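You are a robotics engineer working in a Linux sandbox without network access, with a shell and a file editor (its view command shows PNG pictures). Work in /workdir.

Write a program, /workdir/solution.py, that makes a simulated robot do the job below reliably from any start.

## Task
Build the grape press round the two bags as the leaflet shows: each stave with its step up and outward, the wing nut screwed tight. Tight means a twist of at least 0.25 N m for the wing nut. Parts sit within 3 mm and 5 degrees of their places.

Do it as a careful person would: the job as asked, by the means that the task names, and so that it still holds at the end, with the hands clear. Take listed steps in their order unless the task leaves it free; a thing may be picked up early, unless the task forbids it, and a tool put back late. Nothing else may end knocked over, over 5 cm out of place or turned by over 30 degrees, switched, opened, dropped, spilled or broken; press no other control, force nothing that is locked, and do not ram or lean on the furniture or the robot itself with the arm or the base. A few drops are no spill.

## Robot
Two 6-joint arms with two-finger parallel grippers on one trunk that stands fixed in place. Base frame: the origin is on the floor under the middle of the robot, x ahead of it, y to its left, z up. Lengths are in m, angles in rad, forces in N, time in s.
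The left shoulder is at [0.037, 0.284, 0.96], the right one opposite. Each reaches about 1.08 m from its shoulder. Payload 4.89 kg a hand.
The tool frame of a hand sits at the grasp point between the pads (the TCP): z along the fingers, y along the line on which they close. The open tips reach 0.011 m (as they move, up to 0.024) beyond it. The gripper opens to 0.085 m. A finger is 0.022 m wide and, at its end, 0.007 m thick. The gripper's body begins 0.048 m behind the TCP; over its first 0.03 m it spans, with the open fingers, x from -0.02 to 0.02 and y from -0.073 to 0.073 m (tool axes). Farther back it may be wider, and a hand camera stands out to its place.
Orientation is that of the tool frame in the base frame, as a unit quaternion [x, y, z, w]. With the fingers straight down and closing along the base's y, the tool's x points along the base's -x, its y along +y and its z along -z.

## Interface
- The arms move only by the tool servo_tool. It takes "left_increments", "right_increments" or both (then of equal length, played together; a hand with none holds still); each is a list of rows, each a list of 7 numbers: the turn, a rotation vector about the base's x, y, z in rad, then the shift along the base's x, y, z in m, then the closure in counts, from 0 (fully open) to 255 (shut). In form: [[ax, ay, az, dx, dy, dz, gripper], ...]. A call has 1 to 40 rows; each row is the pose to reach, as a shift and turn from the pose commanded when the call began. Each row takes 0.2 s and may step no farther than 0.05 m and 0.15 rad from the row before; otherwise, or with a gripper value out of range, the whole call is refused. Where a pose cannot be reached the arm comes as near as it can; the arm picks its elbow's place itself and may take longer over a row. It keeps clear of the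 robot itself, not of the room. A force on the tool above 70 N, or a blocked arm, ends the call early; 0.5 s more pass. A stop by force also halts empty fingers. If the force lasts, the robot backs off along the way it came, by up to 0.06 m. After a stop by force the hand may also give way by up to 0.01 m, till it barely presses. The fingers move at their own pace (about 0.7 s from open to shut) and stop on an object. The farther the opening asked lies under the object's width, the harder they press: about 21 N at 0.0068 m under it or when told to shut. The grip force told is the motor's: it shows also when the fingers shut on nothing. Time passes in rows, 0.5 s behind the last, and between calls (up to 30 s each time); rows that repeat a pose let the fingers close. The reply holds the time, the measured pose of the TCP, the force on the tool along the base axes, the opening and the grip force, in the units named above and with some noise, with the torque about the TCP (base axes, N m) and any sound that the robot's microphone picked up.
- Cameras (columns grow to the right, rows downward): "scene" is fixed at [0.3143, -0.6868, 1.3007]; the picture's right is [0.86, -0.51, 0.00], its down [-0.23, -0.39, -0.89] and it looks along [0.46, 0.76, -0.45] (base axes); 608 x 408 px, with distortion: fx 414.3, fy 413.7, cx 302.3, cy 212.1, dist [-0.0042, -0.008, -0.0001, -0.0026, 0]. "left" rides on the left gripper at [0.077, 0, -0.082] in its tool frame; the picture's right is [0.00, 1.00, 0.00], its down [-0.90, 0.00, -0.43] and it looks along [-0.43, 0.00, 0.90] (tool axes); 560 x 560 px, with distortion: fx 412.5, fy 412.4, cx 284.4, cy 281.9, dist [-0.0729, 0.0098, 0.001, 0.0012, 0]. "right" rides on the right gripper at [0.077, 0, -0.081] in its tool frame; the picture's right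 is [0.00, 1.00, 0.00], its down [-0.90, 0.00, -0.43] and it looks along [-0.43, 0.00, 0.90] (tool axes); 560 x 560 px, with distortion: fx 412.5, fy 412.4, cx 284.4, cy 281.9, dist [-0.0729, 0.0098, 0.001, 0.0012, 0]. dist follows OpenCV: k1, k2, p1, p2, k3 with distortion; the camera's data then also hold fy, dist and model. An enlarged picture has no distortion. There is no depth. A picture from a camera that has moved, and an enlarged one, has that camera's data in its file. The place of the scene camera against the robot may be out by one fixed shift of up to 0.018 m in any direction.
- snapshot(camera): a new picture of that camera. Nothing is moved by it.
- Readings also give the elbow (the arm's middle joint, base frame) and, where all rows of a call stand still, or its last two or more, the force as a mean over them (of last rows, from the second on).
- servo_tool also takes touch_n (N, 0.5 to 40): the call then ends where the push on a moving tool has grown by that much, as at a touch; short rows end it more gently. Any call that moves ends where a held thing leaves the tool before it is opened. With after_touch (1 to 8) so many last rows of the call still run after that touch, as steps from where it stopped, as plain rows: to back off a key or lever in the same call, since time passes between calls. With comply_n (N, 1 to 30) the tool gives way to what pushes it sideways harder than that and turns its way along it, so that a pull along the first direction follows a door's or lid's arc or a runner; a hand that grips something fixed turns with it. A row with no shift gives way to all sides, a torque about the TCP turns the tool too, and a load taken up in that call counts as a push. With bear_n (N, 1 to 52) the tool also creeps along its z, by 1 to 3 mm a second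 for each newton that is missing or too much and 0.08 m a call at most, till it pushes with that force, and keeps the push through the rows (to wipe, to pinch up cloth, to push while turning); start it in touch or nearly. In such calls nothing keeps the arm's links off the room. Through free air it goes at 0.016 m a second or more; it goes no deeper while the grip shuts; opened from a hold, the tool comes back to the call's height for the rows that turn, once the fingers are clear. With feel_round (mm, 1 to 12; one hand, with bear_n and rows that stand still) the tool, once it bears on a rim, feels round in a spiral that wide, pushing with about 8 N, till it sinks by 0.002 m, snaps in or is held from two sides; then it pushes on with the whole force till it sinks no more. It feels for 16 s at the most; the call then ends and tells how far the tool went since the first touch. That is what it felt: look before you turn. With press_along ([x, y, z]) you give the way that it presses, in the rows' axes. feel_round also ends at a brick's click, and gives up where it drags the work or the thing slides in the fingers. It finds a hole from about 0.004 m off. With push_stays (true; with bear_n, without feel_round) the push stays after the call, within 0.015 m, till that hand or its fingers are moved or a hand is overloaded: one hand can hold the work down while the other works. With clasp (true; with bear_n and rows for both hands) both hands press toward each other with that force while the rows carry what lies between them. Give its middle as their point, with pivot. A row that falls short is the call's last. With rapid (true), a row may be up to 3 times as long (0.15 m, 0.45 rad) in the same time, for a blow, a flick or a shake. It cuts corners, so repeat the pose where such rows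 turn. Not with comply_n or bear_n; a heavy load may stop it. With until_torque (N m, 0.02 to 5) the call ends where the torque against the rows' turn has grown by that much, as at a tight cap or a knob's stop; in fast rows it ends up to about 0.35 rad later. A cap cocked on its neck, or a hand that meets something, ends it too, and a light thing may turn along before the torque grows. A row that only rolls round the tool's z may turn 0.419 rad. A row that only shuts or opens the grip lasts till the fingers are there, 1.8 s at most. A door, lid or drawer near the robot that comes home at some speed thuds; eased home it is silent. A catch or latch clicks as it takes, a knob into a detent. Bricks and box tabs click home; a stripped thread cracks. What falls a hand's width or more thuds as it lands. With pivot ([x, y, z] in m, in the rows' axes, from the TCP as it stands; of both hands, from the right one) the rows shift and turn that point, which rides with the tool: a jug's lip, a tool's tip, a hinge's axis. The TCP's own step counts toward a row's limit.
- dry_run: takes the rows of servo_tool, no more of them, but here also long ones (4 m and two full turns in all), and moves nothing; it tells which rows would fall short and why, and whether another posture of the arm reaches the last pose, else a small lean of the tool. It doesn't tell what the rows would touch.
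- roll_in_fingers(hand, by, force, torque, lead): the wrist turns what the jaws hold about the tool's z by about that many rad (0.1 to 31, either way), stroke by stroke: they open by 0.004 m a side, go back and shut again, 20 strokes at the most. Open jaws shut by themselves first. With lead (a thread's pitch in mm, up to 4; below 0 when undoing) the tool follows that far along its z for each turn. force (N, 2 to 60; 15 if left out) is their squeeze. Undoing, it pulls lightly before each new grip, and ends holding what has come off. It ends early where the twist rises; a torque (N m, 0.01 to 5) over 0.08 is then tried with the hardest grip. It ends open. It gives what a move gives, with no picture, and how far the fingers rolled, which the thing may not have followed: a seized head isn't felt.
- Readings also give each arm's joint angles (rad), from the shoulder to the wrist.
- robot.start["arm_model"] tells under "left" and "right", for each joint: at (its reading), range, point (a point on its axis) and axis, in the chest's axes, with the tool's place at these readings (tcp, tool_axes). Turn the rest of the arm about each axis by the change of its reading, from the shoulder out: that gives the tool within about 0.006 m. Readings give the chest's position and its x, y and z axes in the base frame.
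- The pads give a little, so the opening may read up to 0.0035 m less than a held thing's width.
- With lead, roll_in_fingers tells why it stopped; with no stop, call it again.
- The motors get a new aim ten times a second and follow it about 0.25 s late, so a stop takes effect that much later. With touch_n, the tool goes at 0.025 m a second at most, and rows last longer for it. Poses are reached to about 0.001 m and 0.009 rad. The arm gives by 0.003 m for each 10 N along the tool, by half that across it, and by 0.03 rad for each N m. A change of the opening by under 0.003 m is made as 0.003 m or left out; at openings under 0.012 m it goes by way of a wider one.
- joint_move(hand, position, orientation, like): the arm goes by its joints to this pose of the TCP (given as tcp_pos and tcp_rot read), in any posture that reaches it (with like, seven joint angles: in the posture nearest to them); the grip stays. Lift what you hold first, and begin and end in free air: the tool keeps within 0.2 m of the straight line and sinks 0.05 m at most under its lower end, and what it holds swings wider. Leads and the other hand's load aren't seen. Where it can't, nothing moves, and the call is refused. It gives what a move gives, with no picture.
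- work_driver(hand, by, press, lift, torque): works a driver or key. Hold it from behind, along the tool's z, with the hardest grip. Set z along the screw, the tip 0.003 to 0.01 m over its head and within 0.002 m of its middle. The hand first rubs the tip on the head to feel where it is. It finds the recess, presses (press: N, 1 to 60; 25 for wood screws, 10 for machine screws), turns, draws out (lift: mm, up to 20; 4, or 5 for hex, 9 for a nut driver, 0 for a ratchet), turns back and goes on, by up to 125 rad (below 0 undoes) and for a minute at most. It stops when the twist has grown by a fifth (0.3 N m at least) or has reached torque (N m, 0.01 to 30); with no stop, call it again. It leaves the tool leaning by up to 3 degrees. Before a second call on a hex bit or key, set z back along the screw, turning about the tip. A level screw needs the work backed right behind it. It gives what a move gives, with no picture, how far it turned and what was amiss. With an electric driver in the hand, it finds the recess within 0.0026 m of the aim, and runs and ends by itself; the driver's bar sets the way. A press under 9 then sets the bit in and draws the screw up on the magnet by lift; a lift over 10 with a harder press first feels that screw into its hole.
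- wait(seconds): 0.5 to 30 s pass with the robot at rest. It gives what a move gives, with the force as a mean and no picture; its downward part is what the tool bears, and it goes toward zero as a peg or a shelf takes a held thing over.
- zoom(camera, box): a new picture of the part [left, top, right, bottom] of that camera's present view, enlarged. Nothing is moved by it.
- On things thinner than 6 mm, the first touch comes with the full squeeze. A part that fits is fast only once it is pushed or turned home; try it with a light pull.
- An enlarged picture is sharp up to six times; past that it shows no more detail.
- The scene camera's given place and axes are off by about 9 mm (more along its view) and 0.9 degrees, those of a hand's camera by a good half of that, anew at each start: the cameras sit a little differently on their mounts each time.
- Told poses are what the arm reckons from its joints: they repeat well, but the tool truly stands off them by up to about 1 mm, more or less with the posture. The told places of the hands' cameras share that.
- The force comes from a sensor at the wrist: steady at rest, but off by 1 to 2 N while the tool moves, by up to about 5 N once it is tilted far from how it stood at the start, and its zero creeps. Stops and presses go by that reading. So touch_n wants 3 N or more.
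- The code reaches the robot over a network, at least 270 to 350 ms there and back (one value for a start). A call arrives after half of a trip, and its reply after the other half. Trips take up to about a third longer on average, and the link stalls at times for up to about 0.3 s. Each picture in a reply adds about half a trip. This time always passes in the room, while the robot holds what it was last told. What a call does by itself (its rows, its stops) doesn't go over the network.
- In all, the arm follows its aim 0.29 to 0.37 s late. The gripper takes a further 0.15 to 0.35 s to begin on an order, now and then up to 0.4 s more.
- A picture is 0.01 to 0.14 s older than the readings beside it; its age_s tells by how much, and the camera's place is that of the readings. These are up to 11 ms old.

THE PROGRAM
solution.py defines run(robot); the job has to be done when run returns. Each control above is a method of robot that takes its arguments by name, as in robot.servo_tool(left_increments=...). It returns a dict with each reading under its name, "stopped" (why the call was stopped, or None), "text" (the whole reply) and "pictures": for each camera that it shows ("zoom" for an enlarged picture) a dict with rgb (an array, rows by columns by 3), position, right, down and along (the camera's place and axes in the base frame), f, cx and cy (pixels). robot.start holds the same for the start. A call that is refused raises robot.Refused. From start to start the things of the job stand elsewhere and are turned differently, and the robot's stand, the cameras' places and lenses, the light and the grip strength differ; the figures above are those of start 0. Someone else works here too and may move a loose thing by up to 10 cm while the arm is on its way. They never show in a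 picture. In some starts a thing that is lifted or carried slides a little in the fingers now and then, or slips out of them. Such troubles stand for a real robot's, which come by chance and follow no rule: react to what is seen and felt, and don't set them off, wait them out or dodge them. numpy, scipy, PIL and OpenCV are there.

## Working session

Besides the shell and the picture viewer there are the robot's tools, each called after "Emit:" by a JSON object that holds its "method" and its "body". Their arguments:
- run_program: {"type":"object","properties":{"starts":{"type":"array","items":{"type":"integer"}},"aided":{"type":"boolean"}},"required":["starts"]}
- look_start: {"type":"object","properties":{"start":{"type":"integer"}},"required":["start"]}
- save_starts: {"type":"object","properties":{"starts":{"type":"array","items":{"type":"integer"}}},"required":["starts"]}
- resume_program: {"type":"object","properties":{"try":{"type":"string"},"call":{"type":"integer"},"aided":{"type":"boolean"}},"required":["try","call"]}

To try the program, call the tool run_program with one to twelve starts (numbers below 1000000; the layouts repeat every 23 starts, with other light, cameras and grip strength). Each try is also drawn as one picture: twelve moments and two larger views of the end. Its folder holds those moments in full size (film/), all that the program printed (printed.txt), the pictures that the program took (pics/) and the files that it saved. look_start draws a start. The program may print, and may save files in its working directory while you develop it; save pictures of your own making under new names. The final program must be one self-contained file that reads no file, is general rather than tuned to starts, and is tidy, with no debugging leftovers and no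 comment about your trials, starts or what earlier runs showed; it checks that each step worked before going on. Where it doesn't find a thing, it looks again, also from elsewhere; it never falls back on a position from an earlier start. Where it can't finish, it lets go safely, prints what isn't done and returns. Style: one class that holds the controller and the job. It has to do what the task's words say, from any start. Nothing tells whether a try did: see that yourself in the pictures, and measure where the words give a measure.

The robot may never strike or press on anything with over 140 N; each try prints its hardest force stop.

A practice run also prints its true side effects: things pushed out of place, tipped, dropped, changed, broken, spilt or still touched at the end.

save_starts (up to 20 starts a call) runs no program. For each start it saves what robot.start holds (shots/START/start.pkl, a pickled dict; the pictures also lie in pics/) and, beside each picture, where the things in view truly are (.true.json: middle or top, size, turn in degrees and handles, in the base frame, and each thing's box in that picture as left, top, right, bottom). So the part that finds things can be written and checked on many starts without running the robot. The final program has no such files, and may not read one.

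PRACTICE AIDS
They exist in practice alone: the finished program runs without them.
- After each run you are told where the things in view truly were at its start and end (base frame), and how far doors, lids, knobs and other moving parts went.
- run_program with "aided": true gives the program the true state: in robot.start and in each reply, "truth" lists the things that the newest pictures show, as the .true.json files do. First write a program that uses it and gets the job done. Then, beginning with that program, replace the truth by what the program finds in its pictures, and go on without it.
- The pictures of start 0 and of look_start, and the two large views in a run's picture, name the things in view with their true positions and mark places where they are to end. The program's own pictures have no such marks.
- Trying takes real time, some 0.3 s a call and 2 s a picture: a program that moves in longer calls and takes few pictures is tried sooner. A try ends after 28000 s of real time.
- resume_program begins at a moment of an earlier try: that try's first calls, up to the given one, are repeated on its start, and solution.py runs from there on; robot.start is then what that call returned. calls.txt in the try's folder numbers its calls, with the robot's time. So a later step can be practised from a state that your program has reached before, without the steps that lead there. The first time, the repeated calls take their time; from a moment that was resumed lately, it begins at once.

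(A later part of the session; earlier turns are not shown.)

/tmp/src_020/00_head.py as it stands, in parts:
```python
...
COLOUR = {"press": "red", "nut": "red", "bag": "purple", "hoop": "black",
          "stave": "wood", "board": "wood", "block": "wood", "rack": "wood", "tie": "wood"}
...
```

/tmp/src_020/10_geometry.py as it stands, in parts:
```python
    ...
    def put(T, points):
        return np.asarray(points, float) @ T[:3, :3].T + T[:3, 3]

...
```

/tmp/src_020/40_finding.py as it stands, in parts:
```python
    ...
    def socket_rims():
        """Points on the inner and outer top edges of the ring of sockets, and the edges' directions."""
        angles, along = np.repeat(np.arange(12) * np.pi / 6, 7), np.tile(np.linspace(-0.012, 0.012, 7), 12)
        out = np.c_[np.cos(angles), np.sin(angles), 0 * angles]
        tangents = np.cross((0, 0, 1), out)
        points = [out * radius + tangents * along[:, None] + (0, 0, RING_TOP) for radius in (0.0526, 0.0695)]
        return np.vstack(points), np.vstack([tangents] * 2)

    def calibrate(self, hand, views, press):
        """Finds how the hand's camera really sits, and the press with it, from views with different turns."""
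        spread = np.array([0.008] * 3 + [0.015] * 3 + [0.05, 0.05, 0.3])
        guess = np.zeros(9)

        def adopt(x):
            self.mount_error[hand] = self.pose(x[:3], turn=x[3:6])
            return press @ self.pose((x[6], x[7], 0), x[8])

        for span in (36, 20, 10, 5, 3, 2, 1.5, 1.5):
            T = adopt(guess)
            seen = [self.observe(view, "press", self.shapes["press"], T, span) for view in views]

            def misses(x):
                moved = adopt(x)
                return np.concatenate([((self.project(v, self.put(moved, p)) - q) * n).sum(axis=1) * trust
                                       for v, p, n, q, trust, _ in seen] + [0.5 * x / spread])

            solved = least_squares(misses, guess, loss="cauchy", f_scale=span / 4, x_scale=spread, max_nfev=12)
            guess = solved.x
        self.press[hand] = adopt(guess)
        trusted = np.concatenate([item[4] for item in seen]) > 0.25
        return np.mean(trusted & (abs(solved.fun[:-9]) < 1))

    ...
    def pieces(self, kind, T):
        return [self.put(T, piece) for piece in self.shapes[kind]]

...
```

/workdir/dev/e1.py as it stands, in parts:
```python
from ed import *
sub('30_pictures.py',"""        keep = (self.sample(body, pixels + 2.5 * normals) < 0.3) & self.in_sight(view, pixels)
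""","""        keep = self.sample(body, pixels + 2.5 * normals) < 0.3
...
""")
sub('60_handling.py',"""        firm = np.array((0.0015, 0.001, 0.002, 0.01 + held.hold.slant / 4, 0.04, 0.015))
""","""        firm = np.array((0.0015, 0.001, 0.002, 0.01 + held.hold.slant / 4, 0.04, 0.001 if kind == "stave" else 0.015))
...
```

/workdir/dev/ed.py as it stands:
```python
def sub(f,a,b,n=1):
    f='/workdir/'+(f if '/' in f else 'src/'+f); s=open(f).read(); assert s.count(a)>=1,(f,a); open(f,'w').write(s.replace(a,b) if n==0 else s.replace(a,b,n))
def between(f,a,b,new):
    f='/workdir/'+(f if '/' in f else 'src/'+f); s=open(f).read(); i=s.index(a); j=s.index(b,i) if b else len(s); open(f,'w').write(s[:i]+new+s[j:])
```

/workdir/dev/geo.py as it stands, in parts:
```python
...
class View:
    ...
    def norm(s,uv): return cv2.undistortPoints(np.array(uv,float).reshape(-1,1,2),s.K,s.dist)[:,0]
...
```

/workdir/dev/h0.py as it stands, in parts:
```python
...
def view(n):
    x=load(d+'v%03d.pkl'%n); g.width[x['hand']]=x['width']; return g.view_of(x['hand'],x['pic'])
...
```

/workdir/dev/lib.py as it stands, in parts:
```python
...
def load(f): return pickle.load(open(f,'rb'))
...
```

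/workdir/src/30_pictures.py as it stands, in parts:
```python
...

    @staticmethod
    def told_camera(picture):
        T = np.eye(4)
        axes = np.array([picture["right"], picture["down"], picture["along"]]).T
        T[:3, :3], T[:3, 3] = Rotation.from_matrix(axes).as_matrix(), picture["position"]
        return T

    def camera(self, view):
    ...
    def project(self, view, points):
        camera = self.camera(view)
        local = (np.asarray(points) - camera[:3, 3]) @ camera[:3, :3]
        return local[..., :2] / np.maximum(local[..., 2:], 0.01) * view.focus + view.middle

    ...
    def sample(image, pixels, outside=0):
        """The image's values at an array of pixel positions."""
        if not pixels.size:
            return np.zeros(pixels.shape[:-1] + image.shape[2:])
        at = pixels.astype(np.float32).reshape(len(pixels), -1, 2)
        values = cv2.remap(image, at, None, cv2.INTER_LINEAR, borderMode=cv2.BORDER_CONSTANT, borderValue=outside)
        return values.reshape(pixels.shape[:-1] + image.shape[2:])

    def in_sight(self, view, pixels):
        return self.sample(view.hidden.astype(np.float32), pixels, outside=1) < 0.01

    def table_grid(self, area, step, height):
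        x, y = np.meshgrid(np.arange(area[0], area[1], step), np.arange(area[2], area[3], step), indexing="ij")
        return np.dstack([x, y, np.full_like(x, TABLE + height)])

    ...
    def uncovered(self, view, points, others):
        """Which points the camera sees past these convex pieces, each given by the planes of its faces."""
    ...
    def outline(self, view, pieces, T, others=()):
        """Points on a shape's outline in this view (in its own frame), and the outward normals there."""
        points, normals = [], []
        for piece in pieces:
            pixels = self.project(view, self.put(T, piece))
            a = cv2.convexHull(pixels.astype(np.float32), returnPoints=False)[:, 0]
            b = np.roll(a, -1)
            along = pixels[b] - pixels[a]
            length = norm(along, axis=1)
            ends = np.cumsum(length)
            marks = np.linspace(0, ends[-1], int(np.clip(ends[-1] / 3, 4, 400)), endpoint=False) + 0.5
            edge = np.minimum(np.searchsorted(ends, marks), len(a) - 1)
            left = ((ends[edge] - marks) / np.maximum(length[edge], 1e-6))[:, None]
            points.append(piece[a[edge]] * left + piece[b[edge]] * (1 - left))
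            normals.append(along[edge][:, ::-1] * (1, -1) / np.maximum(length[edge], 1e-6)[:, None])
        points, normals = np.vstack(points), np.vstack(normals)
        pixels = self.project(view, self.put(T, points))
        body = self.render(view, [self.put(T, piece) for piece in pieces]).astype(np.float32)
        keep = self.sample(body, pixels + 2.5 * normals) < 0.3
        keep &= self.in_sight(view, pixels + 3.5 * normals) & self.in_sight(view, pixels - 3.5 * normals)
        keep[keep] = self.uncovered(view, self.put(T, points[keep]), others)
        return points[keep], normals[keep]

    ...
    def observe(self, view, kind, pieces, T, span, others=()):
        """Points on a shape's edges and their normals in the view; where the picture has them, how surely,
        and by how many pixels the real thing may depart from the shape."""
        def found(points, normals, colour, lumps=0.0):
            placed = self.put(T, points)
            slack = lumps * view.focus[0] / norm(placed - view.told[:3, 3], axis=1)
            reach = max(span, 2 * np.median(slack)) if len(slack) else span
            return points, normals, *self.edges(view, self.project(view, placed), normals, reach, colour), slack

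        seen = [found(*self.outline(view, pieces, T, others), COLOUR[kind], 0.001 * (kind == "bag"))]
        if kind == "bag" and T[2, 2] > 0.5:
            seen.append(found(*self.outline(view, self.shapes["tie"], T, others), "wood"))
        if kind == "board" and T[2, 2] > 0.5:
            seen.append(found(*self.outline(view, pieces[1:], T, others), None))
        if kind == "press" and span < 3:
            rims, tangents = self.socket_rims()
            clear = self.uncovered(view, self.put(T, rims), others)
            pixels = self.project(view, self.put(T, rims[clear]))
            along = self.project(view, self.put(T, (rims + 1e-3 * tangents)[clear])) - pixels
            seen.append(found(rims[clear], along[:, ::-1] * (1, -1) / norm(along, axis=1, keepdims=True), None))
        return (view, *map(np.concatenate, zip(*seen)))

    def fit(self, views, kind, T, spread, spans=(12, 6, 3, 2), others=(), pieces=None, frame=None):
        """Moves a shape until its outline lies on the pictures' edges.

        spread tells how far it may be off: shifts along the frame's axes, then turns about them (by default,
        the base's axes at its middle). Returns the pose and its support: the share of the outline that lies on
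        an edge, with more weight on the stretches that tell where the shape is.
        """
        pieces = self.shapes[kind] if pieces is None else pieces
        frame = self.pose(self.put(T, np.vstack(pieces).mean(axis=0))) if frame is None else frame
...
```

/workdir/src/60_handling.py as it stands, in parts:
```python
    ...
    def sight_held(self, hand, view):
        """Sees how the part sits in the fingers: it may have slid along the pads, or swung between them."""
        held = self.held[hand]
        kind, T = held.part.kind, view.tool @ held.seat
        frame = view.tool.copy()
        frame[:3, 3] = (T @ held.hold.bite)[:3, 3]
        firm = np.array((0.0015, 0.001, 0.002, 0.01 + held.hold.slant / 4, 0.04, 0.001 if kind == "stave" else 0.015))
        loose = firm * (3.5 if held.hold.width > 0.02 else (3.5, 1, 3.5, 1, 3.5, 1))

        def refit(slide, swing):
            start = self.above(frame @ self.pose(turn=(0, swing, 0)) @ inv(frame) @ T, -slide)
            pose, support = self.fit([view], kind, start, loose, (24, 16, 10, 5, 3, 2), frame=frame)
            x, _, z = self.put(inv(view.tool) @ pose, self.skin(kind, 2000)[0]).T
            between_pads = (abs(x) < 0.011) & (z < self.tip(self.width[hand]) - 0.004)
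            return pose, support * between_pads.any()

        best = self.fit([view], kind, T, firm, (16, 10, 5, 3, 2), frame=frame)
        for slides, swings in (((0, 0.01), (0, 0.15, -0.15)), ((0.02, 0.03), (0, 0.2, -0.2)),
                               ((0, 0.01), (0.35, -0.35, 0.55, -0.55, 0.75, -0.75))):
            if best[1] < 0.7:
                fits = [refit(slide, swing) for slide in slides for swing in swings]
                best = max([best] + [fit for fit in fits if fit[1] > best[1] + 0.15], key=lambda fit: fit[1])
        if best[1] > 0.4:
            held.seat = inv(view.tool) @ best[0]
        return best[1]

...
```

```bash
cd /workdir/dev; cat > reg2.py <<'E'
import pickle,numpy as np
np.set_printoptions(precision=2,suppress=True,linewidth=170)
o=pickle.load(open('/tmp/rega.pkl','rb'))+pickle.load(open('/tmp/regb.pkl','rb'))
for kind in 'bag stave hoop board block nut'.split():
    h=[r for r in o if r[0]=='held' and r[2]==kind]
    print(kind,len(h),'held old',np.percentile([r[4] for r in h],[0,2,10,50]),'new',np.percentile([r[5] for r in h],[0,2,10,50]))
    s=[r for r in o if r[0]=='seat' and r[2]==kind and not r[8]]
    if s: print('   seat',len(s),'old',np.percentile([r[4] for r in s],[0,2,10,50]),'new',np.percentile([r[5] for r in s],[0,2,10,50]))
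for r in o:
    if r[0]=='held' and (np.abs(r[6]-r[7]).max()>1.0 or r[5]<0.7): print(*r[1:5],'%.2f'%r[5],r[6],r[7].round(1))
for r in o:
    if r[0]=='seat' and (r[6]!=r[7] or r[8] or not r[7]): print(*r[1:5],'%.2f'%r[5],*r[6:])
E
python3 reg2.py
```

```text
bag 74 held old [0.53 0.65 0.74 0.81] new [0.53 0.66 0.76 0.82]
   seat 63 old [0.86 0.89 0.9  0.94] new [0.86 0.89 0.9  0.94]
stave 469 held old [0.27 0.74 0.86 0.94] new [0.4  0.77 0.89 0.97]
   seat 422 old [0.   0.8  0.91 0.97] new [0.   0.83 0.92 0.98]
hoop 34 held old [0.54 0.63 0.76 0.94] new [0.65 0.67 0.73 0.95]
   seat 32 old [0.42 0.61 0.75 0.87] new [0.42 0.62 0.76 0.88]
board 66 held old [0.63 0.74 0.78 0.91] new [0.73 0.75 0.78 0.88]
   seat 63 old [0.06 0.11 0.14 0.92] new [0.15 0.19 0.28 0.92]
block 29 held old [0.76 0.77 0.84 0.91] new [0.79 0.8  0.88 0.93]
   seat 28 old [0.74 0.75 0.76 0.85] new [0.74 0.75 0.76 0.85]
nut 29 held old [0.7  0.72 0.8  0.87] new [0.7  0.73 0.8  0.89]
20_start100 bag 53 0.9 0.82 [ 0.2  1.2  0.9  0.7 -1.4 -0.5] [-0.4  1.1 -0.5  0.8 -0.3 -0.6]
20_start102 bag 66 0.63 0.64 [-0.3 -0.5 -1.3 -4.1 -4.4 -5.4] [-0.3 -0.5 -1.3 -4.1 -4.4 -5.4]
20_start102 stave 211 0.96 0.89 [-0.4 -0.4  1.  -0.  -0.2 -0.2] [-0.7 -0.5 -0.1 -0.   0.2 -0. ]
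20_start108 hoop 245 0.68 0.69 [-1.5  0.1  2.1 -0.  -0.6  0.4] [-1.5  0.1  2.1 -0.  -0.6  0.4]
20_start109 stave 188 0.72 0.84 [ 0.1 -0.9  0.4 -0.1  3.8 -0.1] [-0.1 -0.9  0.5 -0.1  2.6 -0. ]
20_start110 stave 111 0.84 0.97 [ 1.2  1.1 28.7 -0.3 -6.4  0.4] [-0.4  1.1  0.8  0.2 -0.1  0. ]
20_start110 stave 164 0.8 0.97 [ 3.3  1.1 25.5 -0.1 -7.1  0.4] [-0.5  1.1  0.9  0.1 -0.   0. ]
20_start110 stave 212 0.74 0.97 [ 2.4  1.1 27.3 -0.2 -6.7  0.3] [-0.4  1.1  1.1  0.2  0.   0. ]
020_start96 stave 81 0.89 0.98 [ 3.2 -0.8 23.5 -0.1 -7.5 -0.4] [-0.6 -0.9  0.9 -0.2 -0.3 -0. ]
020_start96 stave 143 0.83 0.98 [ 3.9 -0.9 25.1 -0.1 -8.  -0.5] [-0.6 -0.9  0.3 -0.1  0.1 -0. ]
020_start96 stave 194 0.87 0.97 [ 2.2 -0.8 26.9 -0.1 -7.6 -0.4] [-0.7 -0.9  1.  -0.2 -0.1 -0. ]
020_start98 stave 115 0.94 0.78 [-0.8 -0.5  1.7 -0.5 -0.7 -1.7] [-1.1 -0.9  0.5 -0.6 -0.2 -0. ]
020_start98 stave 175 0.97 0.80 [-0.5 -0.4  2.  -0.5 -0.3 -1.7] [-0.7 -0.8  0.8 -0.4  0.1 -0. ]
020_start98 stave 235 0.91 0.77 [-0.1 -0.5  2.3 -0.5 -0.1 -1.4] [-0.2 -0.8  1.3 -0.3  0.2 -0. ]
020_start98 stave 295 0.93 0.73 [-0.3 -0.5  2.1 -0.5 -0.3 -1.6] [-0.3 -0.9  0.8 -0.2  0.1 -0. ]
020_start98 stave 355 0.91 0.71 [-0.2 -0.4  2.2 -0.4  0.  -1.6] [-0.3 -0.8  1.  -0.2  0.4 -0. ]
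020_start98 stave 415 0.96 0.85 [-0.4 -0.4  2.2 -0.5 -0.3 -1.6] [-0.6 -0.9  1.  -0.5  0.1 -0. ]
020_start98 stave 475 0.94 0.86 [ 0.  -0.4  2.5 -0.4 -0.1 -1.5] [-1.8  0.  16.7 -0.3 -1.6  0. ]
020_start98 stave 535 0.94 0.72 [-0.  -0.4  2.6 -0.4 -0.1 -1.7] [-0.2 -0.8  1.3 -0.3  0.3 -0. ]
020_start98 stave 595 0.91 0.85 [-0.2 -0.5  2.2 -0.5 -0.2 -1.5] [-0.4 -0.8  1.1 -0.4  0.2 -0. ]
020_start98 stave 655 0.92 0.82 [-0.1 -0.4  2.6 -0.5 -0.  -1.6] [-0.3 -0.8  1.4 -0.5  0.3 -0. ]
020_start98 stave 715 0.94 0.80 [-0.2 -0.4  2.4 -0.5 -0.2 -1.6] [-0.3 -0.9  1.1 -0.4  0.2 -0. ]
020_start98 stave 775 0.93 0.81 [-0.2 -0.4  2.3 -0.4 -0.2 -1.6] [-0.4 -0.8  1.2 -0.4  0.3 -0. ]
020_start98 stave 835 0.95 0.82 [-0.4 -0.5  2.2 -0.5 -0.3 -1.6] [-0.6 -0.9  1.1 -0.5  0.1 -0. ]
020_start98 stave 895 0.94 0.79 [-0.3 -0.4  2.3 -0.5 -0.3 -1.6] [-0.5 -0.8  1.2 -0.5  0.2 -0. ]
020_start98 stave 955 0.93 0.95 [-0.3 -0.5  2.1 -0.5 -0.2 -1.6] [-3.6  0.2 17.1 -0.3 -0.9 -0. ]
020_start98 stave 1015 0.94 0.76 [-0.  -0.4  2.6 -0.5 -0.1 -1.6] [-0.2 -0.8  1.4 -0.4  0.3 -0. ]
020_start98 stave 1075 0.96 0.97 [-0.3 -0.4  2.3 -0.5 -0.3 -1.6] [-5.4  0.   6.6 -0.2  2.5 -0. ]
020_start98 stave 1135 0.99 0.96 [-0.1 -0.4  2.3 -0.5 -0.2 -1.6] [-5.4  0.   6.6 -0.2  2.6 -0. ]
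020_start98 stave 1195 0.88 0.93 [-0.2 -0.4  2.2 -0.4 -0.2 -1.6] [-4.7 -0.1  5.8 -0.   2.2 -0. ]
020_start98 stave 1255 0.97 0.82 [-0.3 -0.5  2.2 -0.5 -0.3 -1.6] [-0.5 -0.9  1.1 -0.5  0.2 -0. ]
015_start23 board 418 0.99 0.94 [-1.2 -0.6  2.3  0.1 -0.3  0.1] [-1.7 -0.6  2.6  0.1  0.9  0.2]
015_start25 stave 368 0.88 0.95 [ 0.1  0.5  0.6  0.   0.6 -0.1] [ 0.2  0.5  0.3  0.1 -0.4 -0. ]
015_start29 board 313 0.63 0.73 [ 3.  -0.4 -0.1  0.1 -0.6  0.1] [ 1.4 -0.4  0.2  0.4 -0.5  0.1]
015_start33 bag 56 0.53 0.53 [-1.4 -0.9 -1.9 -1.8 -2.1 -0.5] [-1.4 -1.  -1.9 -1.7 -2.2 -0.5]
015_start37 bag 68 0.67 0.69 [ 0.1 -0.6 -0.4  0.  -1.5 -0.2] [ 0.1 -0.6 -0.5  0.  -1.6 -0.2]
019_start72 hoop 201 0.94 0.71 [-4.5  0.5  8.4  0.   4.  -0.3] [-1.4  0.8  1.5  0.6 -0.1  0.1]
019_start81 stave 105 0.9 0.90 [ 0.1 -3.  -1.   0.1  0.1  0. ] [ 0.1 -3.2  0.5 -0.  -0.1 -0. ]
019_start85 stave 101 0.27 0.40 [ 0. -0. -0.  0.  0.  0.] [  0.3   0.6  10.4  -0.  -45.2   0. ]
019_start88 hoop 213 0.54 0.65 [-0.1  0.   0.8  0.   0.   0. ] [-0.1  0.   0.8  0.   0.   0. ]
20_start110 stave 115 0.29 0.29 False False False
20_start110 stave 125 0.25 0.25 False False True
20_start110 stave 168 0.51 0.51 True False False
20_start110 stave 216 0.53 0.53 True False False
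020_start96 stave 85 0.04 0.04 False False False
020_start96 stave 95 0.18 0.18 False False True
020_start96 stave 147 0.0 0.00 False False False
020_start96 stave 157 0.16 0.16 False False True
020_start96 stave 198 0.02 0.02 False False False
020_start96 stave 208 0.15 0.15 False False True
015_start24 board 858 0.13 0.15 False False False
015_start24 board 869 0.25 0.31 False False True
015_start25 board 464 0.11 0.28 False False False
015_start25 board 475 0.23 0.23 False False True
015_start29 board 341 0.94 0.96 False False False
015_start29 board 351 0.9 0.88 False False True
015_start31 stave 269 0.69 0.69 True False False
015_start31 board 433 0.11 0.18 False False False
015_start31 board 444 0.2 0.33 False False True
015_start32 board 444 0.16 0.26 False False False
015_start32 board 455 0.26 0.29 False False True
015_start33 board 399 0.06 0.22 False False False
015_start33 board 410 0.24 0.29 False False True
015_start35 stave 248 0.67 0.98 True False False
015_start35 hoop 453 0.42 0.42 False False False
015_start35 hoop 463 0.31 0.31 False False True
015_start37 board 480 0.13 0.28 False False False
015_start37 board 491 0.21 0.24 False False True
015_start38 board 396 0.12 0.29 False False False
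015_start38 board 407 0.13 0.19 False False True
015_start40 board 406 0.14 0.24 False False False
015_start40 board 417 0.21 0.21 False False True
019_start81 stave 109 0.99 0.99 False False False
019_start81 stave 119 0.98 0.98 False False True
019_start84 stave 117 1.0 1.00 False False False
019_start84 stave 127 0.96 0.96 False False True
```

```bash
cd /workdir/dev; cat > e2.py <<'E'
from ed import *
between('30_pictures.py',"""        seen = [found(*self.outline(view, pieces, T, others), COLOUR[kind], 0.001 * (kind == "bag"))]""","""    def fit(self""",'''        def creases(points, tangents):
            pixels = self.project(view, self.put(T, points))
            along = self.project(view, self.put(T, points + 1e-3 * tangents)) - pixels
            normals = along[:, ::-1] * (1, -1) / norm(along, axis=1, keepdims=True)
            keep = self.checkable(view, pixels, normals) & self.uncovered(view, self.put(T, points), others)
            return found(points[keep], normals[keep], None)

        seen = [found(*self.outline(view, pieces, T, others), COLOUR[kind], 0.001 * (kind == "bag"))]
        if kind == "bag" and T[2, 2] > 0.5:
            seen.append(found(*self.outline(view, self.shapes["tie"], T, others), "wood"))
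        if kind == "board" and T[2, 2] > 0.5:
            seen.append(found(*self.outline(view, pieces[1:], T, others), None))
        if kind == "press" and span < 3:
            seen.append(creases(*self.socket_rims()))
        if kind == "stave" and self.held[view.hand]:
            side = self.put(inv(T), view.told[:3, 3])[1]
            if abs(side) > 0.03:
                seen.append(creases(*self.step_edge(np.sign(side))))
        return (view, *map(np.concatenate, zip(*seen)))

''')
sub('30_pictures.py',"""        keep = self.sample(body, pixels + 2.5 * normals) < 0.3
        keep &= self.in_sight(view, pixels + 3.5 * normals) & self.in_sight(view, pixels - 3.5 * normals)
""","""        keep = (self.sample(body, pixels + 2.5 * normals) < 0.3) & self.checkable(view, pixels, normals)
""")
sub('30_pictures.py',"""    def table_grid(""",'''    def checkable(self, view, pixels, normals):
        """Where both sides of an edge are in sight."""
        return self.in_sight(view, pixels + 3.5 * normals) & self.in_sight(view, pixels - 3.5 * normals)

    def table_grid(''')
s=open('/workdir/src/40_finding.py').read(); a=s.index('    @staticmethod\n    def socket_rims'); b=s.index('    def calibrate'); rims=s[a:b]
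open('/workdir/src/40_finding.py','w').write(s[:a]+s[b:])
sub('10_geometry.py',"""    @staticmethod
    def tip(width):""",rims+'''    @staticmethod
    def step_edge(side):
        """Points on the edge of a stave's step on one of its narrow sides, and that edge's direction."""
        return np.linspace((0.002, 0.0125 * side, 0.084), (0.004, 0.0125 * side, 0.084), 25), np.array([1, 0, 0])

    @staticmethod
    def tip(width):''')
sub('60_handling.py',"            if best[1] < 0.7:\n                fits = [refit","            if best[1] < 0.8:\n                fits = [refit")
E
PYTHONPATH=. python3 e2.py; tail -c 300 ../src/30_pictures.py | cat -A | tail -3; (OMP_NUM_THREADS=1 python3 reg.py a 20 > /tmp/ra.txt 2>&1 &); OMP_NUM_THREADS=1 timeout 570 python3 reg.py b 19 15 2>&1 | tail -5; cat /tmp/ra.txt; sed -i "s/if r\[0\]=='seat' and (r\[6\]!=r\[7\] or r\[8\] or not r\[7\])/if r[0]=='seat' and r[6]!=r[7]/; s/>1.0 or r/>2.0 or r/" reg2.py; python3 reg2.py
```

```text
        on_edge = (trust > 0.25) & (abs(misses(change)) < 1.5 + slack)$
        telling = norm(slopes * spread, axis=1) / (1.5 + slack)$
        return T, on_edge @ telling / telling.sum()$
bag 74 held old [0.53 0.65 0.74 0.81] new [0.53 0.66 0.76 0.82]
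   seat 63 old [0.86 0.89 0.9  0.94] new [0.86 0.89 0.9  0.94]
stave 469 held old [0.27 0.74 0.86 0.94] new [0.52 0.6  0.67 0.93]
   seat 422 old [0.   0.8  0.91 0.97] new [0.   0.83 0.92 0.98]
hoop 34 held old [0.54 0.63 0.76 0.94] new [0.65 0.67 0.78 0.96]
   seat 32 old [0.42 0.61 0.75 0.87] new [0.42 0.62 0.76 0.88]
board 66 held old [0.63 0.74 0.78 0.91] new [0.73 0.75 0.78 0.89]
   seat 63 old [0.06 0.11 0.14 0.92] new [0.15 0.19 0.28 0.92]
block 29 held old [0.76 0.77 0.84 0.91] new [0.79 0.8  0.88 0.93]
   seat 28 old [0.74 0.75 0.76 0.85] new [0.74 0.75 0.76 0.85]
nut 29 held old [0.7  0.72 0.8  0.87] new [0.7  0.73 0.8  0.89]
20_start100 stave 139 0.84 0.59 [-0.5  0.7  0.6  0.2 -0.   0.1] [-0.6  0.8  0.7  0.1 -0.   0. ]
20_start100 stave 151 0.92 0.96 [-0.3  0.8  0.8  0.3 -0.1  0.2] [-2.5  0.9 -1.5  0.3  1.8  0. ]
20_start100 stave 163 0.92 0.98 [-0.7  0.7  1.   0.1 -0.1 -0. ] [-3.   0.7  3.3  0.1  0.9 -0. ]
20_start100 stave 175 0.94 0.66 [-0.4  0.8  0.6  0.2 -0.1  0.3] [-0.4  0.8  0.6  0.2 -0.1  0. ]
20_start100 stave 200 0.97 1.00 [-0.3  0.2  1.   0.2 -0.2 -0. ] [-2.5  0.1  3.3  0.2  0.8  0. ]
20_start101 stave 67 0.87 0.56 [-0.2 -0.1  0.5  0.3  0.5  0. ] [ 0.1 -0.1  0.4  0.4  0.9 -0. ]
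20_start101 stave 154 0.9 0.65 [ 0.1  0.7  0.5  0.1 -0.6 -0.1] [-0.1  0.7  0.6  0.1 -0.5 -0. ]
20_start102 bag 66 0.63 0.64 [-0.3 -0.5 -1.3 -4.1 -4.4 -5.4] [-0.3 -0.5 -1.3 -4.1 -4.4 -5.4]
20_start102 stave 150 0.95 0.69 [-0.   0.4  0.   0.1 -0.5  0.1] [ 0.1  0.4  0.1  0.1 -0.6  0. ]
20_start103 stave 68 0.98 0.65 [ 0.2  0.5  0.6  0.2 -0.4 -0.1] [ 0.5  0.4  0.4  0.2 -0.5  0. ]
20_start108 stave 207 0.94 0.93 [-0.   0.1  0.9  0.  -0.4 -0. ] [-2.1  0.3  2.1  0.1  0.8  0. ]
20_start108 hoop 245 0.68 0.69 [-1.5  0.1  2.1 -0.  -0.6  0.4] [-1.5  0.1  2.1 -0.  -0.6  0.4]
20_start109 stave 188 0.72 1.00 [ 0.1 -0.9  0.4 -0.1  3.8 -0.1] [-0.  -0.8  0.4 -0.1 -0.5  0. ]
20_start110 stave 111 0.84 0.93 [ 1.2  1.1 28.7 -0.3 -6.4  0.4] [-1.3  1.1  0.8  0.1  0.4  0. ]
20_start110 stave 164 0.8 0.97 [ 3.3  1.1 25.5 -0.1 -7.1  0.4] [-0.5  1.1  1.   0.1 -0.   0. ]
20_start110 stave 176 0.71 0.53 [ 0.6  0.9 -0.   0.  -0.4  0.1] [ 0.7  0.9 -0.2  0.  -0.5  0. ]
20_start110 stave 188 0.91 0.67 [ 0.7  0.8 -0.2  0.  -0.6  0. ] [ 0.4  0.8 -0.   0.  -0.5  0. ]
20_start110 stave 212 0.74 0.94 [ 2.4  1.1 27.3 -0.2 -6.7  0.3] [-0.2  1.1  1.   0.2 -0.1  0. ]
20_start111 stave 76 0.9 0.69 [-0.3  1.   0.7  0.2 -0.6 -0.3] [-0.1  0.9  0.7  0.1 -0.8  0. ]
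020_start96 stave 81 0.89 0.98 [ 3.2 -0.8 23.5 -0.1 -7.5 -0.4] [-0.6 -0.9  0.9 -0.2 -0.3 -0. ]
020_start96 stave 143 0.83 0.97 [ 3.9 -0.9 25.1 -0.1 -8.  -0.5] [-0.4 -0.9  0.7 -0.1 -0.1 -0. ]
020_start96 stave 194 0.87 0.93 [ 2.2 -0.8 26.9 -0.1 -7.6 -0.4] [-1.2 -0.9  1.3 -0.2  0.  -0. ]
020_start96 stave 336 0.89 0.69 [-0.3 -1.   0.9 -0.1 -0.4  0.2] [-0.3 -0.9  1.  -0.2 -0.4  0. ]
020_start96 stave 348 0.84 0.63 [-0.3 -0.9  1.1 -0.1 -0.3  0.2] [-0.2 -0.9  1.1 -0.1 -0.4  0. ]
020_start97 stave 65 0.96 0.93 [ 1.  -0.7  3.4 -0.  -0.6 -0.2] [ 0.3 -0.7  1.4 -0.   0.3 -0. ]
020_start97 stave 126 0.9 0.62 [-0.3 -0.9  0.8 -0.  -0.3  0.1] [-0.3 -0.8  0.8 -0.  -0.3  0. ]
020_start97 stave 150 0.89 0.64 [-0.4 -0.7  1.3  0.1 -0.3  0.2] [-0.6 -0.7  1.4  0.1 -0.2  0. ]
020_start97 stave 174 0.95 0.99 [-0.7 -0.9  1.  -0.  -0.   0. ] [-2.8 -0.9  3.  -0.   1.   0. ]
020_start97 stave 186 0.96 0.97 [-0.8 -0.8  1.2  0.  -0.2  0.1] [-3.6 -0.8  4.  -0.1  1.1  0. ]
020_start97 stave 198 0.91 0.65 [-0.6 -0.8  0.8 -0.2 -0.4 -0.1] [-0.6 -0.8  0.8 -0.1 -0.4 -0. ]
020_start98 stave 66 0.98 0.64 [ 0.   0.1  0.6  0.  -0.2 -0.2] [-0.1  0.1  0.7 -0.  -0.1 -0. ]
020_start98 stave 475 0.94 0.94 [ 0.  -0.4  2.5 -0.4 -0.1 -1.5] [-7.3  0.6 11.9  0.1  3.1  0. ]
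020_start98 stave 955 0.93 0.52 [-0.3 -0.5  2.1 -0.5 -0.2 -1.6] [-0.1 -0.8  1.  -0.2 -0.  -0. ]
020_start98 stave 1255 0.97 0.61 [-0.3 -0.5  2.2 -0.5 -0.3 -1.6] [-0.1 -0.9  1.3 -0.5 -0.2 -0. ]
020_start99 stave 103 0.96 0.68 [-0.6 -0.2  0.7 -0.1 -0.1  0.2] [-0.6 -0.3  0.7 -0.2 -0.1 -0. ]
020_start99 stave 151 0.98 1.00 [-0.4 -0.5  0.5 -0.2 -0.1  0.1] [-3.2 -0.1  3.5 -0.2  1.1 -0. ]
015_start23 stave 150 0.84 0.67 [-0.6 -1.1  0.7 -0.1 -0.2 -0. ] [-0.6 -1.1  0.7 -0.1 -0.2 -0. ]
015_start23 stave 198 0.83 0.99 [-0.8 -1.2  0.7 -0.1 -0.1  0. ] [-3.1 -1.2  2.5 -0.1  1.1  0. ]
015_start23 stave 210 0.72 0.69 [-1.  -1.3  1.1 -0.2  0.   0.6] [-0.8 -1.1  1.  -0.2 -0.1 -0. ]
015_start24 stave 201 0.87 0.61 [-0.5  0.   0.8  0.2 -0.2  0.1] [-0.3  0.1  0.6  0.2 -0.4  0. ]
015_start24 stave 213 0.94 0.65 [-0.8  0.   0.8  0.  -0.1  0.2] [-1.1  0.1  1.1  0.   0.1  0. ]
015_start24 stave 225 0.9 0.61 [-0.6  0.1  1.   0.1 -0.1  0.3] [-0.4  0.2  1.   0.1 -0.2  0. ]
015_start25 stave 197 0.87 0.90 [-0.1  0.8  0.3 -0.1 -0.1 -0.8] [-2.2  0.9  2.2 -0.   1.  -0. ]
015_start25 stave 209 0.87 0.63 [-0.   0.8  0.1  0.2 -0.3 -0.1] [-0.   0.8  0.1  0.2 -0.3 -0. ]
015_start27 stave 98 0.98 0.99 [-0.2  0.1  1.1  0.1 -0.2 -0.1] [-2.5  0.1  3.4  0.2  0.7  0. ]
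015_start27 stave 111 0.98 0.68 [-0.6 -0.1  1.1 -0.1 -0.3 -0.1] [-0.5 -0.1  1.  -0.1 -0.3 -0. ]
015_start27 stave 190 0.91 0.97 [-0.1 -0.1  0.9 -0.1 -0.2 -0.3] [-2.6  0.1  3.4 -0.   0.9 -0. ]
015_start27 stave 296 0.97 0.99 [ 0.2  0.1  0.9 -0.  -0.3 -0.6] [-2.3  0.3  3.7  0.1  0.8 -0. ]
015_start29 stave 121 1.0 0.69 [ 0.1 -0.1  0.4  0.2 -0.5 -0.1] [ 0.2 -0.1  0.3  0.2 -0.6 -0. ]
015_start29 stave 133 0.98 0.67 [ 0.1 -0.2  1.1  0.  -0.4 -0.2] [ 0.1 -0.3  1.   0.  -0.4 -0. ]
015_start29 stave 145 1.0 0.67 [-0.3 -0.2  1.   0.  -0.3 -0.3] [-0.4 -0.2  1.1  0.  -0.3 -0. ]
015_start31 stave 192 0.99 1.00 [-0.2  0.7  1.1  0.  -0.4 -0.1] [-3.   0.6  3.7  0.1  1.1  0. ]
015_start31 stave 205 0.91 0.95 [ 0.1  0.3  0.2  0.2 -0.3  0.1] [-0.9  0.3 -2.9  0.3  1.  -0. ]
015_start31 stave 217 0.91 0.62 [-0.4  0.4  1.1  0.1  0.   0. ] [-0.4  0.4  1.1  0.2  0.   0. ]
015_start31 stave 241 0.81 0.80 [-1.   0.4  0.7  0.3 -0.2  0.1] [-3.2  0.4  3.   0.2  0.9  0. ]
015_start31 stave 265 0.83 0.85 [-0.4  0.3  1.   0.3  0.  -0. ] [-4.8  0.3  5.2  0.6 10.   0. ]
015_start32 stave 221 0.95 0.67 [-0.8 -0.3  1.1  0.1 -0.2  0.1] [-0.8 -0.3  1.2  0.1 -0.1  0. ]
015_start33 bag 56 0.53 0.53 [-1.4 -0.9 -1.9 -1.8 -2.1 -0.5] [-1.4 -1.  -1.9 -1.7 -2.2 -0.5]
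015_start33 stave 165 0.98 0.67 [ 0.3  0.3 -0.   0.1 -0.5 -0.1] [ 0.4  0.2 -0.   0.1 -0.6 -0. ]
015_start33 stave 288 0.94 0.82 [-0.  -0.5  0.4  0.  -0.2  0.1] [-5.  -0.5  4.5  0.4 12.1  0.1]
015_start35 stave 244 0.93 0.63 [ 0.2 -3.2  0.6 -0.1 -0.3 -0.9] [ 0.2 -3.3  0.5  0.  -0.3 -0. ]
015_start37 bag 68 0.67 0.69 [ 0.1 -0.6 -0.4  0.  -1.5 -0.2] [ 0.1 -0.6 -0.5  0.  -1.6 -0.2]
015_start38 stave 140 0.98 0.68 [-0.4 -0.   0.2 -0.  -0.3 -0.2] [-0.4 -0.1  0.2 -0.  -0.3 -0. ]
015_start38 stave 152 0.95 0.97 [-0.3 -0.1  0.6 -0.1 -0.5 -0.4] [-3.3  0.1  3.2  0.   1.  -0. ]
015_start38 stave 282 0.95 0.62 [-0.5 -0.   0.6 -0.1 -0.2 -0.1] [-0.5 -0.   0.7 -0.1 -0.3 -0. ]
015_start38 stave 294 0.97 0.66 [-0.5  0.   0.7 -0.  -0.1 -0.1] [-0.7  0.   0.8 -0.  -0.1 -0. ]
015_start40 stave 190 0.92 0.69 [-0.3 -0.3  0.4 -0.3  0.  -1. ] [-0.8 -0.4  0.6 -0.3  0.4 -0. ]
015_start40 stave 202 0.97 0.68 [-0.2 -0.5  0.1 -0.1 -0.1  0. ] [-0.3 -0.5  0.1 -0.1 -0.1 -0. ]
019_start69 stave 67 0.98 1.00 [ 0.4 -0.3  0.8 -0.1 -0.1 -0.2] [-2.7 -0.7  3.6 -0.2  1.4 -0. ]
019_start69 stave 91 0.83 0.58 [-0.3 -0.4  1.2 -0.1 -0.2  0.1] [-0.3 -0.3  1.2 -0.1 -0.2  0. ]
019_start69 stave 115 0.86 0.85 [-0.6 -0.3  1.5 -0.1 -0.2  0.2] [-2.9 -0.3  3.9 -0.1  0.9  0. ]
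019_start69 stave 127 0.92 0.64 [ 0.3 -0.5  0.6 -0.2 -0.2 -0. ] [ 0.3 -0.5  0.6 -0.2 -0.2 -0. ]
019_start70 stave 133 0.97 0.68 [ 0.3  0.1  0.4  0.2 -0.3  0.1] [-0.2  0.2  0.8  0.2 -0.   0. ]
019_start71 stave 54 0.98 0.67 [-0.   0.3  0.2  0.  -0.5 -0.2] [-0.4  0.2  0.4  0.  -0.3 -0. ]
019_start71 stave 91 0.88 0.60 [-0.4 -0.5  0.6  0.  -0.1  0.1] [-0.4 -0.5  0.6  0.  -0.1  0. ]
019_start71 stave 103 0.95 0.65 [-0.5 -0.5  1.   0.  -0.1  0.1] [-0.8 -0.5  1.2  0.   0.1  0. ]
019_start71 stave 115 0.88 0.90 [-0.5 -0.4  1.1  0.   0.1  0.1] [-2.5 -0.3  3.1  0.   1.   0. ]
019_start71 stave 139 0.95 0.65 [-0.4 -0.6  0.9  0.1 -0.1  0.1] [-0.4 -0.5  0.9  0.1 -0.1  0. ]
019_start71 stave 151 0.89 0.63 [-0.1 -0.5  1.1  0.1 -0.   0.2] [-0.1 -0.4  0.9  0.1  0.   0. ]
019_start71 stave 164 0.93 0.68 [-0.6  0.3  0.6  0.1 -0.3  0. ] [-1.1  0.4  0.8  0.1 -0.  -0. ]
019_start72 stave 55 0.97 0.68 [ 0.  -0.1  0.   0.2 -0.5 -0.1] [-0.6 -0.1  0.5  0.2 -0.2 -0. ]
019_start72 stave 79 0.98 0.69 [-0.5 -0.1  0.7 -0.  -0.2 -0.1] [-0.6 -0.2  0.8  0.  -0.2 -0. ]
019_start72 stave 91 0.88 0.62 [-0.4 -0.2  0.9  0.1 -0.4 -0.1] [-0.4 -0.2  0.9  0.1 -0.4 -0. ]
019_start72 stave 103 0.93 0.65 [-0.8 -0.2  0.7 -0.1 -0.3 -0. ] [-0.8 -0.2  0.7 -0.1 -0.3  0. ]
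019_start72 stave 127 0.95 0.66 [ 0.2 -0.4  0.1  0.1 -0.5 -0.1] [ 0.2 -0.4  0.2  0.1 -0.5 -0. ]
019_start72 stave 139 0.94 0.66 [-0.2 -0.4  0.9 -0.  -0.2 -0.1] [-0.2 -0.4  0.9 -0.  -0.2 -0. ]
019_start72 stave 151 0.94 0.65 [-0.3 -0.2  0.5 -0.  -0.4 -0. ] [-0.3 -0.2  0.5 -0.  -0.4 -0. ]
019_start81 stave 81 1.0 0.69 [-0.8  0.6  1.2  0.1 -0.1 -0.2] [-0.6  0.6  1.1  0.1 -0.2 -0. ]
019_start81 stave 105 0.9 0.64 [ 0.1 -3.  -1.   0.1  0.1  0. ] [ 0.1 -3.2  0.4 -0.  -0.1 -0. ]
019_start81 stave 163 0.93 0.67 [-0.6  0.5  0.7  0.  -0.2  0.1] [-0.8  0.5  0.8  0.  -0.1  0. ]
019_start81 stave 187 0.96 0.68 [-0.7  0.6  1.   0.1 -0.1  0. ] [-0.7  0.6  1.   0.1 -0.1  0. ]
019_start82 stave 80 0.88 0.96 [ 0.2 -0.   1.3 -0.7  3.1  0.2] [ 1.5  0.2 13.9 -1.   0.2 -0.1]
019_start82 stave 153 0.91 0.94 [-0.6  0.2  0.9  0.1 -0.2  0.1] [-2.8  0.3  3.1  0.   0.9  0. ]
019_start82 stave 165 0.92 0.65 [-0.8  0.3  0.9  0.  -0.2  0.1] [-0.7  0.3  0.9  0.  -0.2  0. ]
019_start83 stave 104 0.89 0.60 [-0.3 -0.2  0.8  0.  -0.1  0. ] [-0.3 -0.2  0.8  0.  -0.1 -0. ]
019_start83 stave 140 0.95 0.66 [-0.1 -0.2  0.4 -0.1 -0.3  0.1] [-0.1 -0.1  0.4 -0.1 -0.3  0. ]
019_start84 stave 65 0.98 0.69 [-0.2  0.1  0.2  0.1 -0.4 -0.1] [-0.1  0.1  0.1  0.1 -0.5 -0. ]
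019_start84 stave 113 0.73 0.54 [-1.1 -3.4 -0.2  0.5  0.  -0.8] [-1.  -3.7  0.5  0.5 -0.3 -0. ]
019_start84 stave 183 0.93 0.65 [-0.   0.1  0.6  0.2 -0.5  0.1] [-0.2  0.1  0.7  0.2 -0.4  0. ]
019_start85 stave 101 0.27 0.60 [ 0. -0. -0.  0.  0.  0.] [  2.5   0.6  13.7  -0.2 -12.1   0. ]
019_start85 stave 200 0.82 0.69 [-0.9 -0.6  0.9  0.1 -0.3  0. ] [-1.1 -0.5  1.   0.1 -0.3  0. ]
019_start86 stave 54 0.96 0.65 [ 0.2 -0.2  0.6  0.2 -0.3  0. ] [ 0.1 -0.2  0.7  0.2 -0.3  0. ]
019_start86 stave 78 0.92 0.69 [-0.  -0.1  0.3  0.  -0.2  0. ] [ 0.2 -0.1  0.2  0.1 -0.4  0. ]
019_start86 stave 115 0.93 0.64 [-1.   0.2  1.   0.1 -0.1  0.3] [-1.2  0.3  1.2  0.1 -0.   0. ]
019_start87 stave 68 0.98 0.67 [ 0.1  0.4  0.5  0.3 -0.6 -0.1] [ 0.1  0.3  0.5  0.3 -0.6 -0. ]
019_start87 stave 86 0.98 1.00 [-0.5  0.3  0.8 -0.  -0.3 -0.1] [-2.7  0.1  3.  -0.   0.7 -0. ]
019_start87 stave 172 0.92 0.59 [-0.2  0.4  0.6  0.1 -0.4  0. ] [ 0.3  0.4  0.3  0.1 -0.6  0. ]
019_start88 stave 115 0.96 0.66 [-0.3 -0.2  0.8  0.1 -0.2  0. ] [-0.5 -0.1  1.1  0.1 -0.1  0. ]
019_start88 stave 127 0.88 0.60 [-0.4 -0.1  0.6  0.  -0.1  0.2] [-0.3 -0.1  0.7 -0.  -0.1  0. ]
019_start88 hoop 213 0.54 0.65 [-0.1  0.   0.8  0.   0.   0. ] [-0.1  0.   0.8  0.   0.   0. ]
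20_start110 stave 168 0.51 0.51 True False False
20_start110 stave 216 0.53 0.53 True False False
015_start31 stave 269 0.69 0.69 True False False
015_start35 stave 248 0.67 0.98 True False False
```

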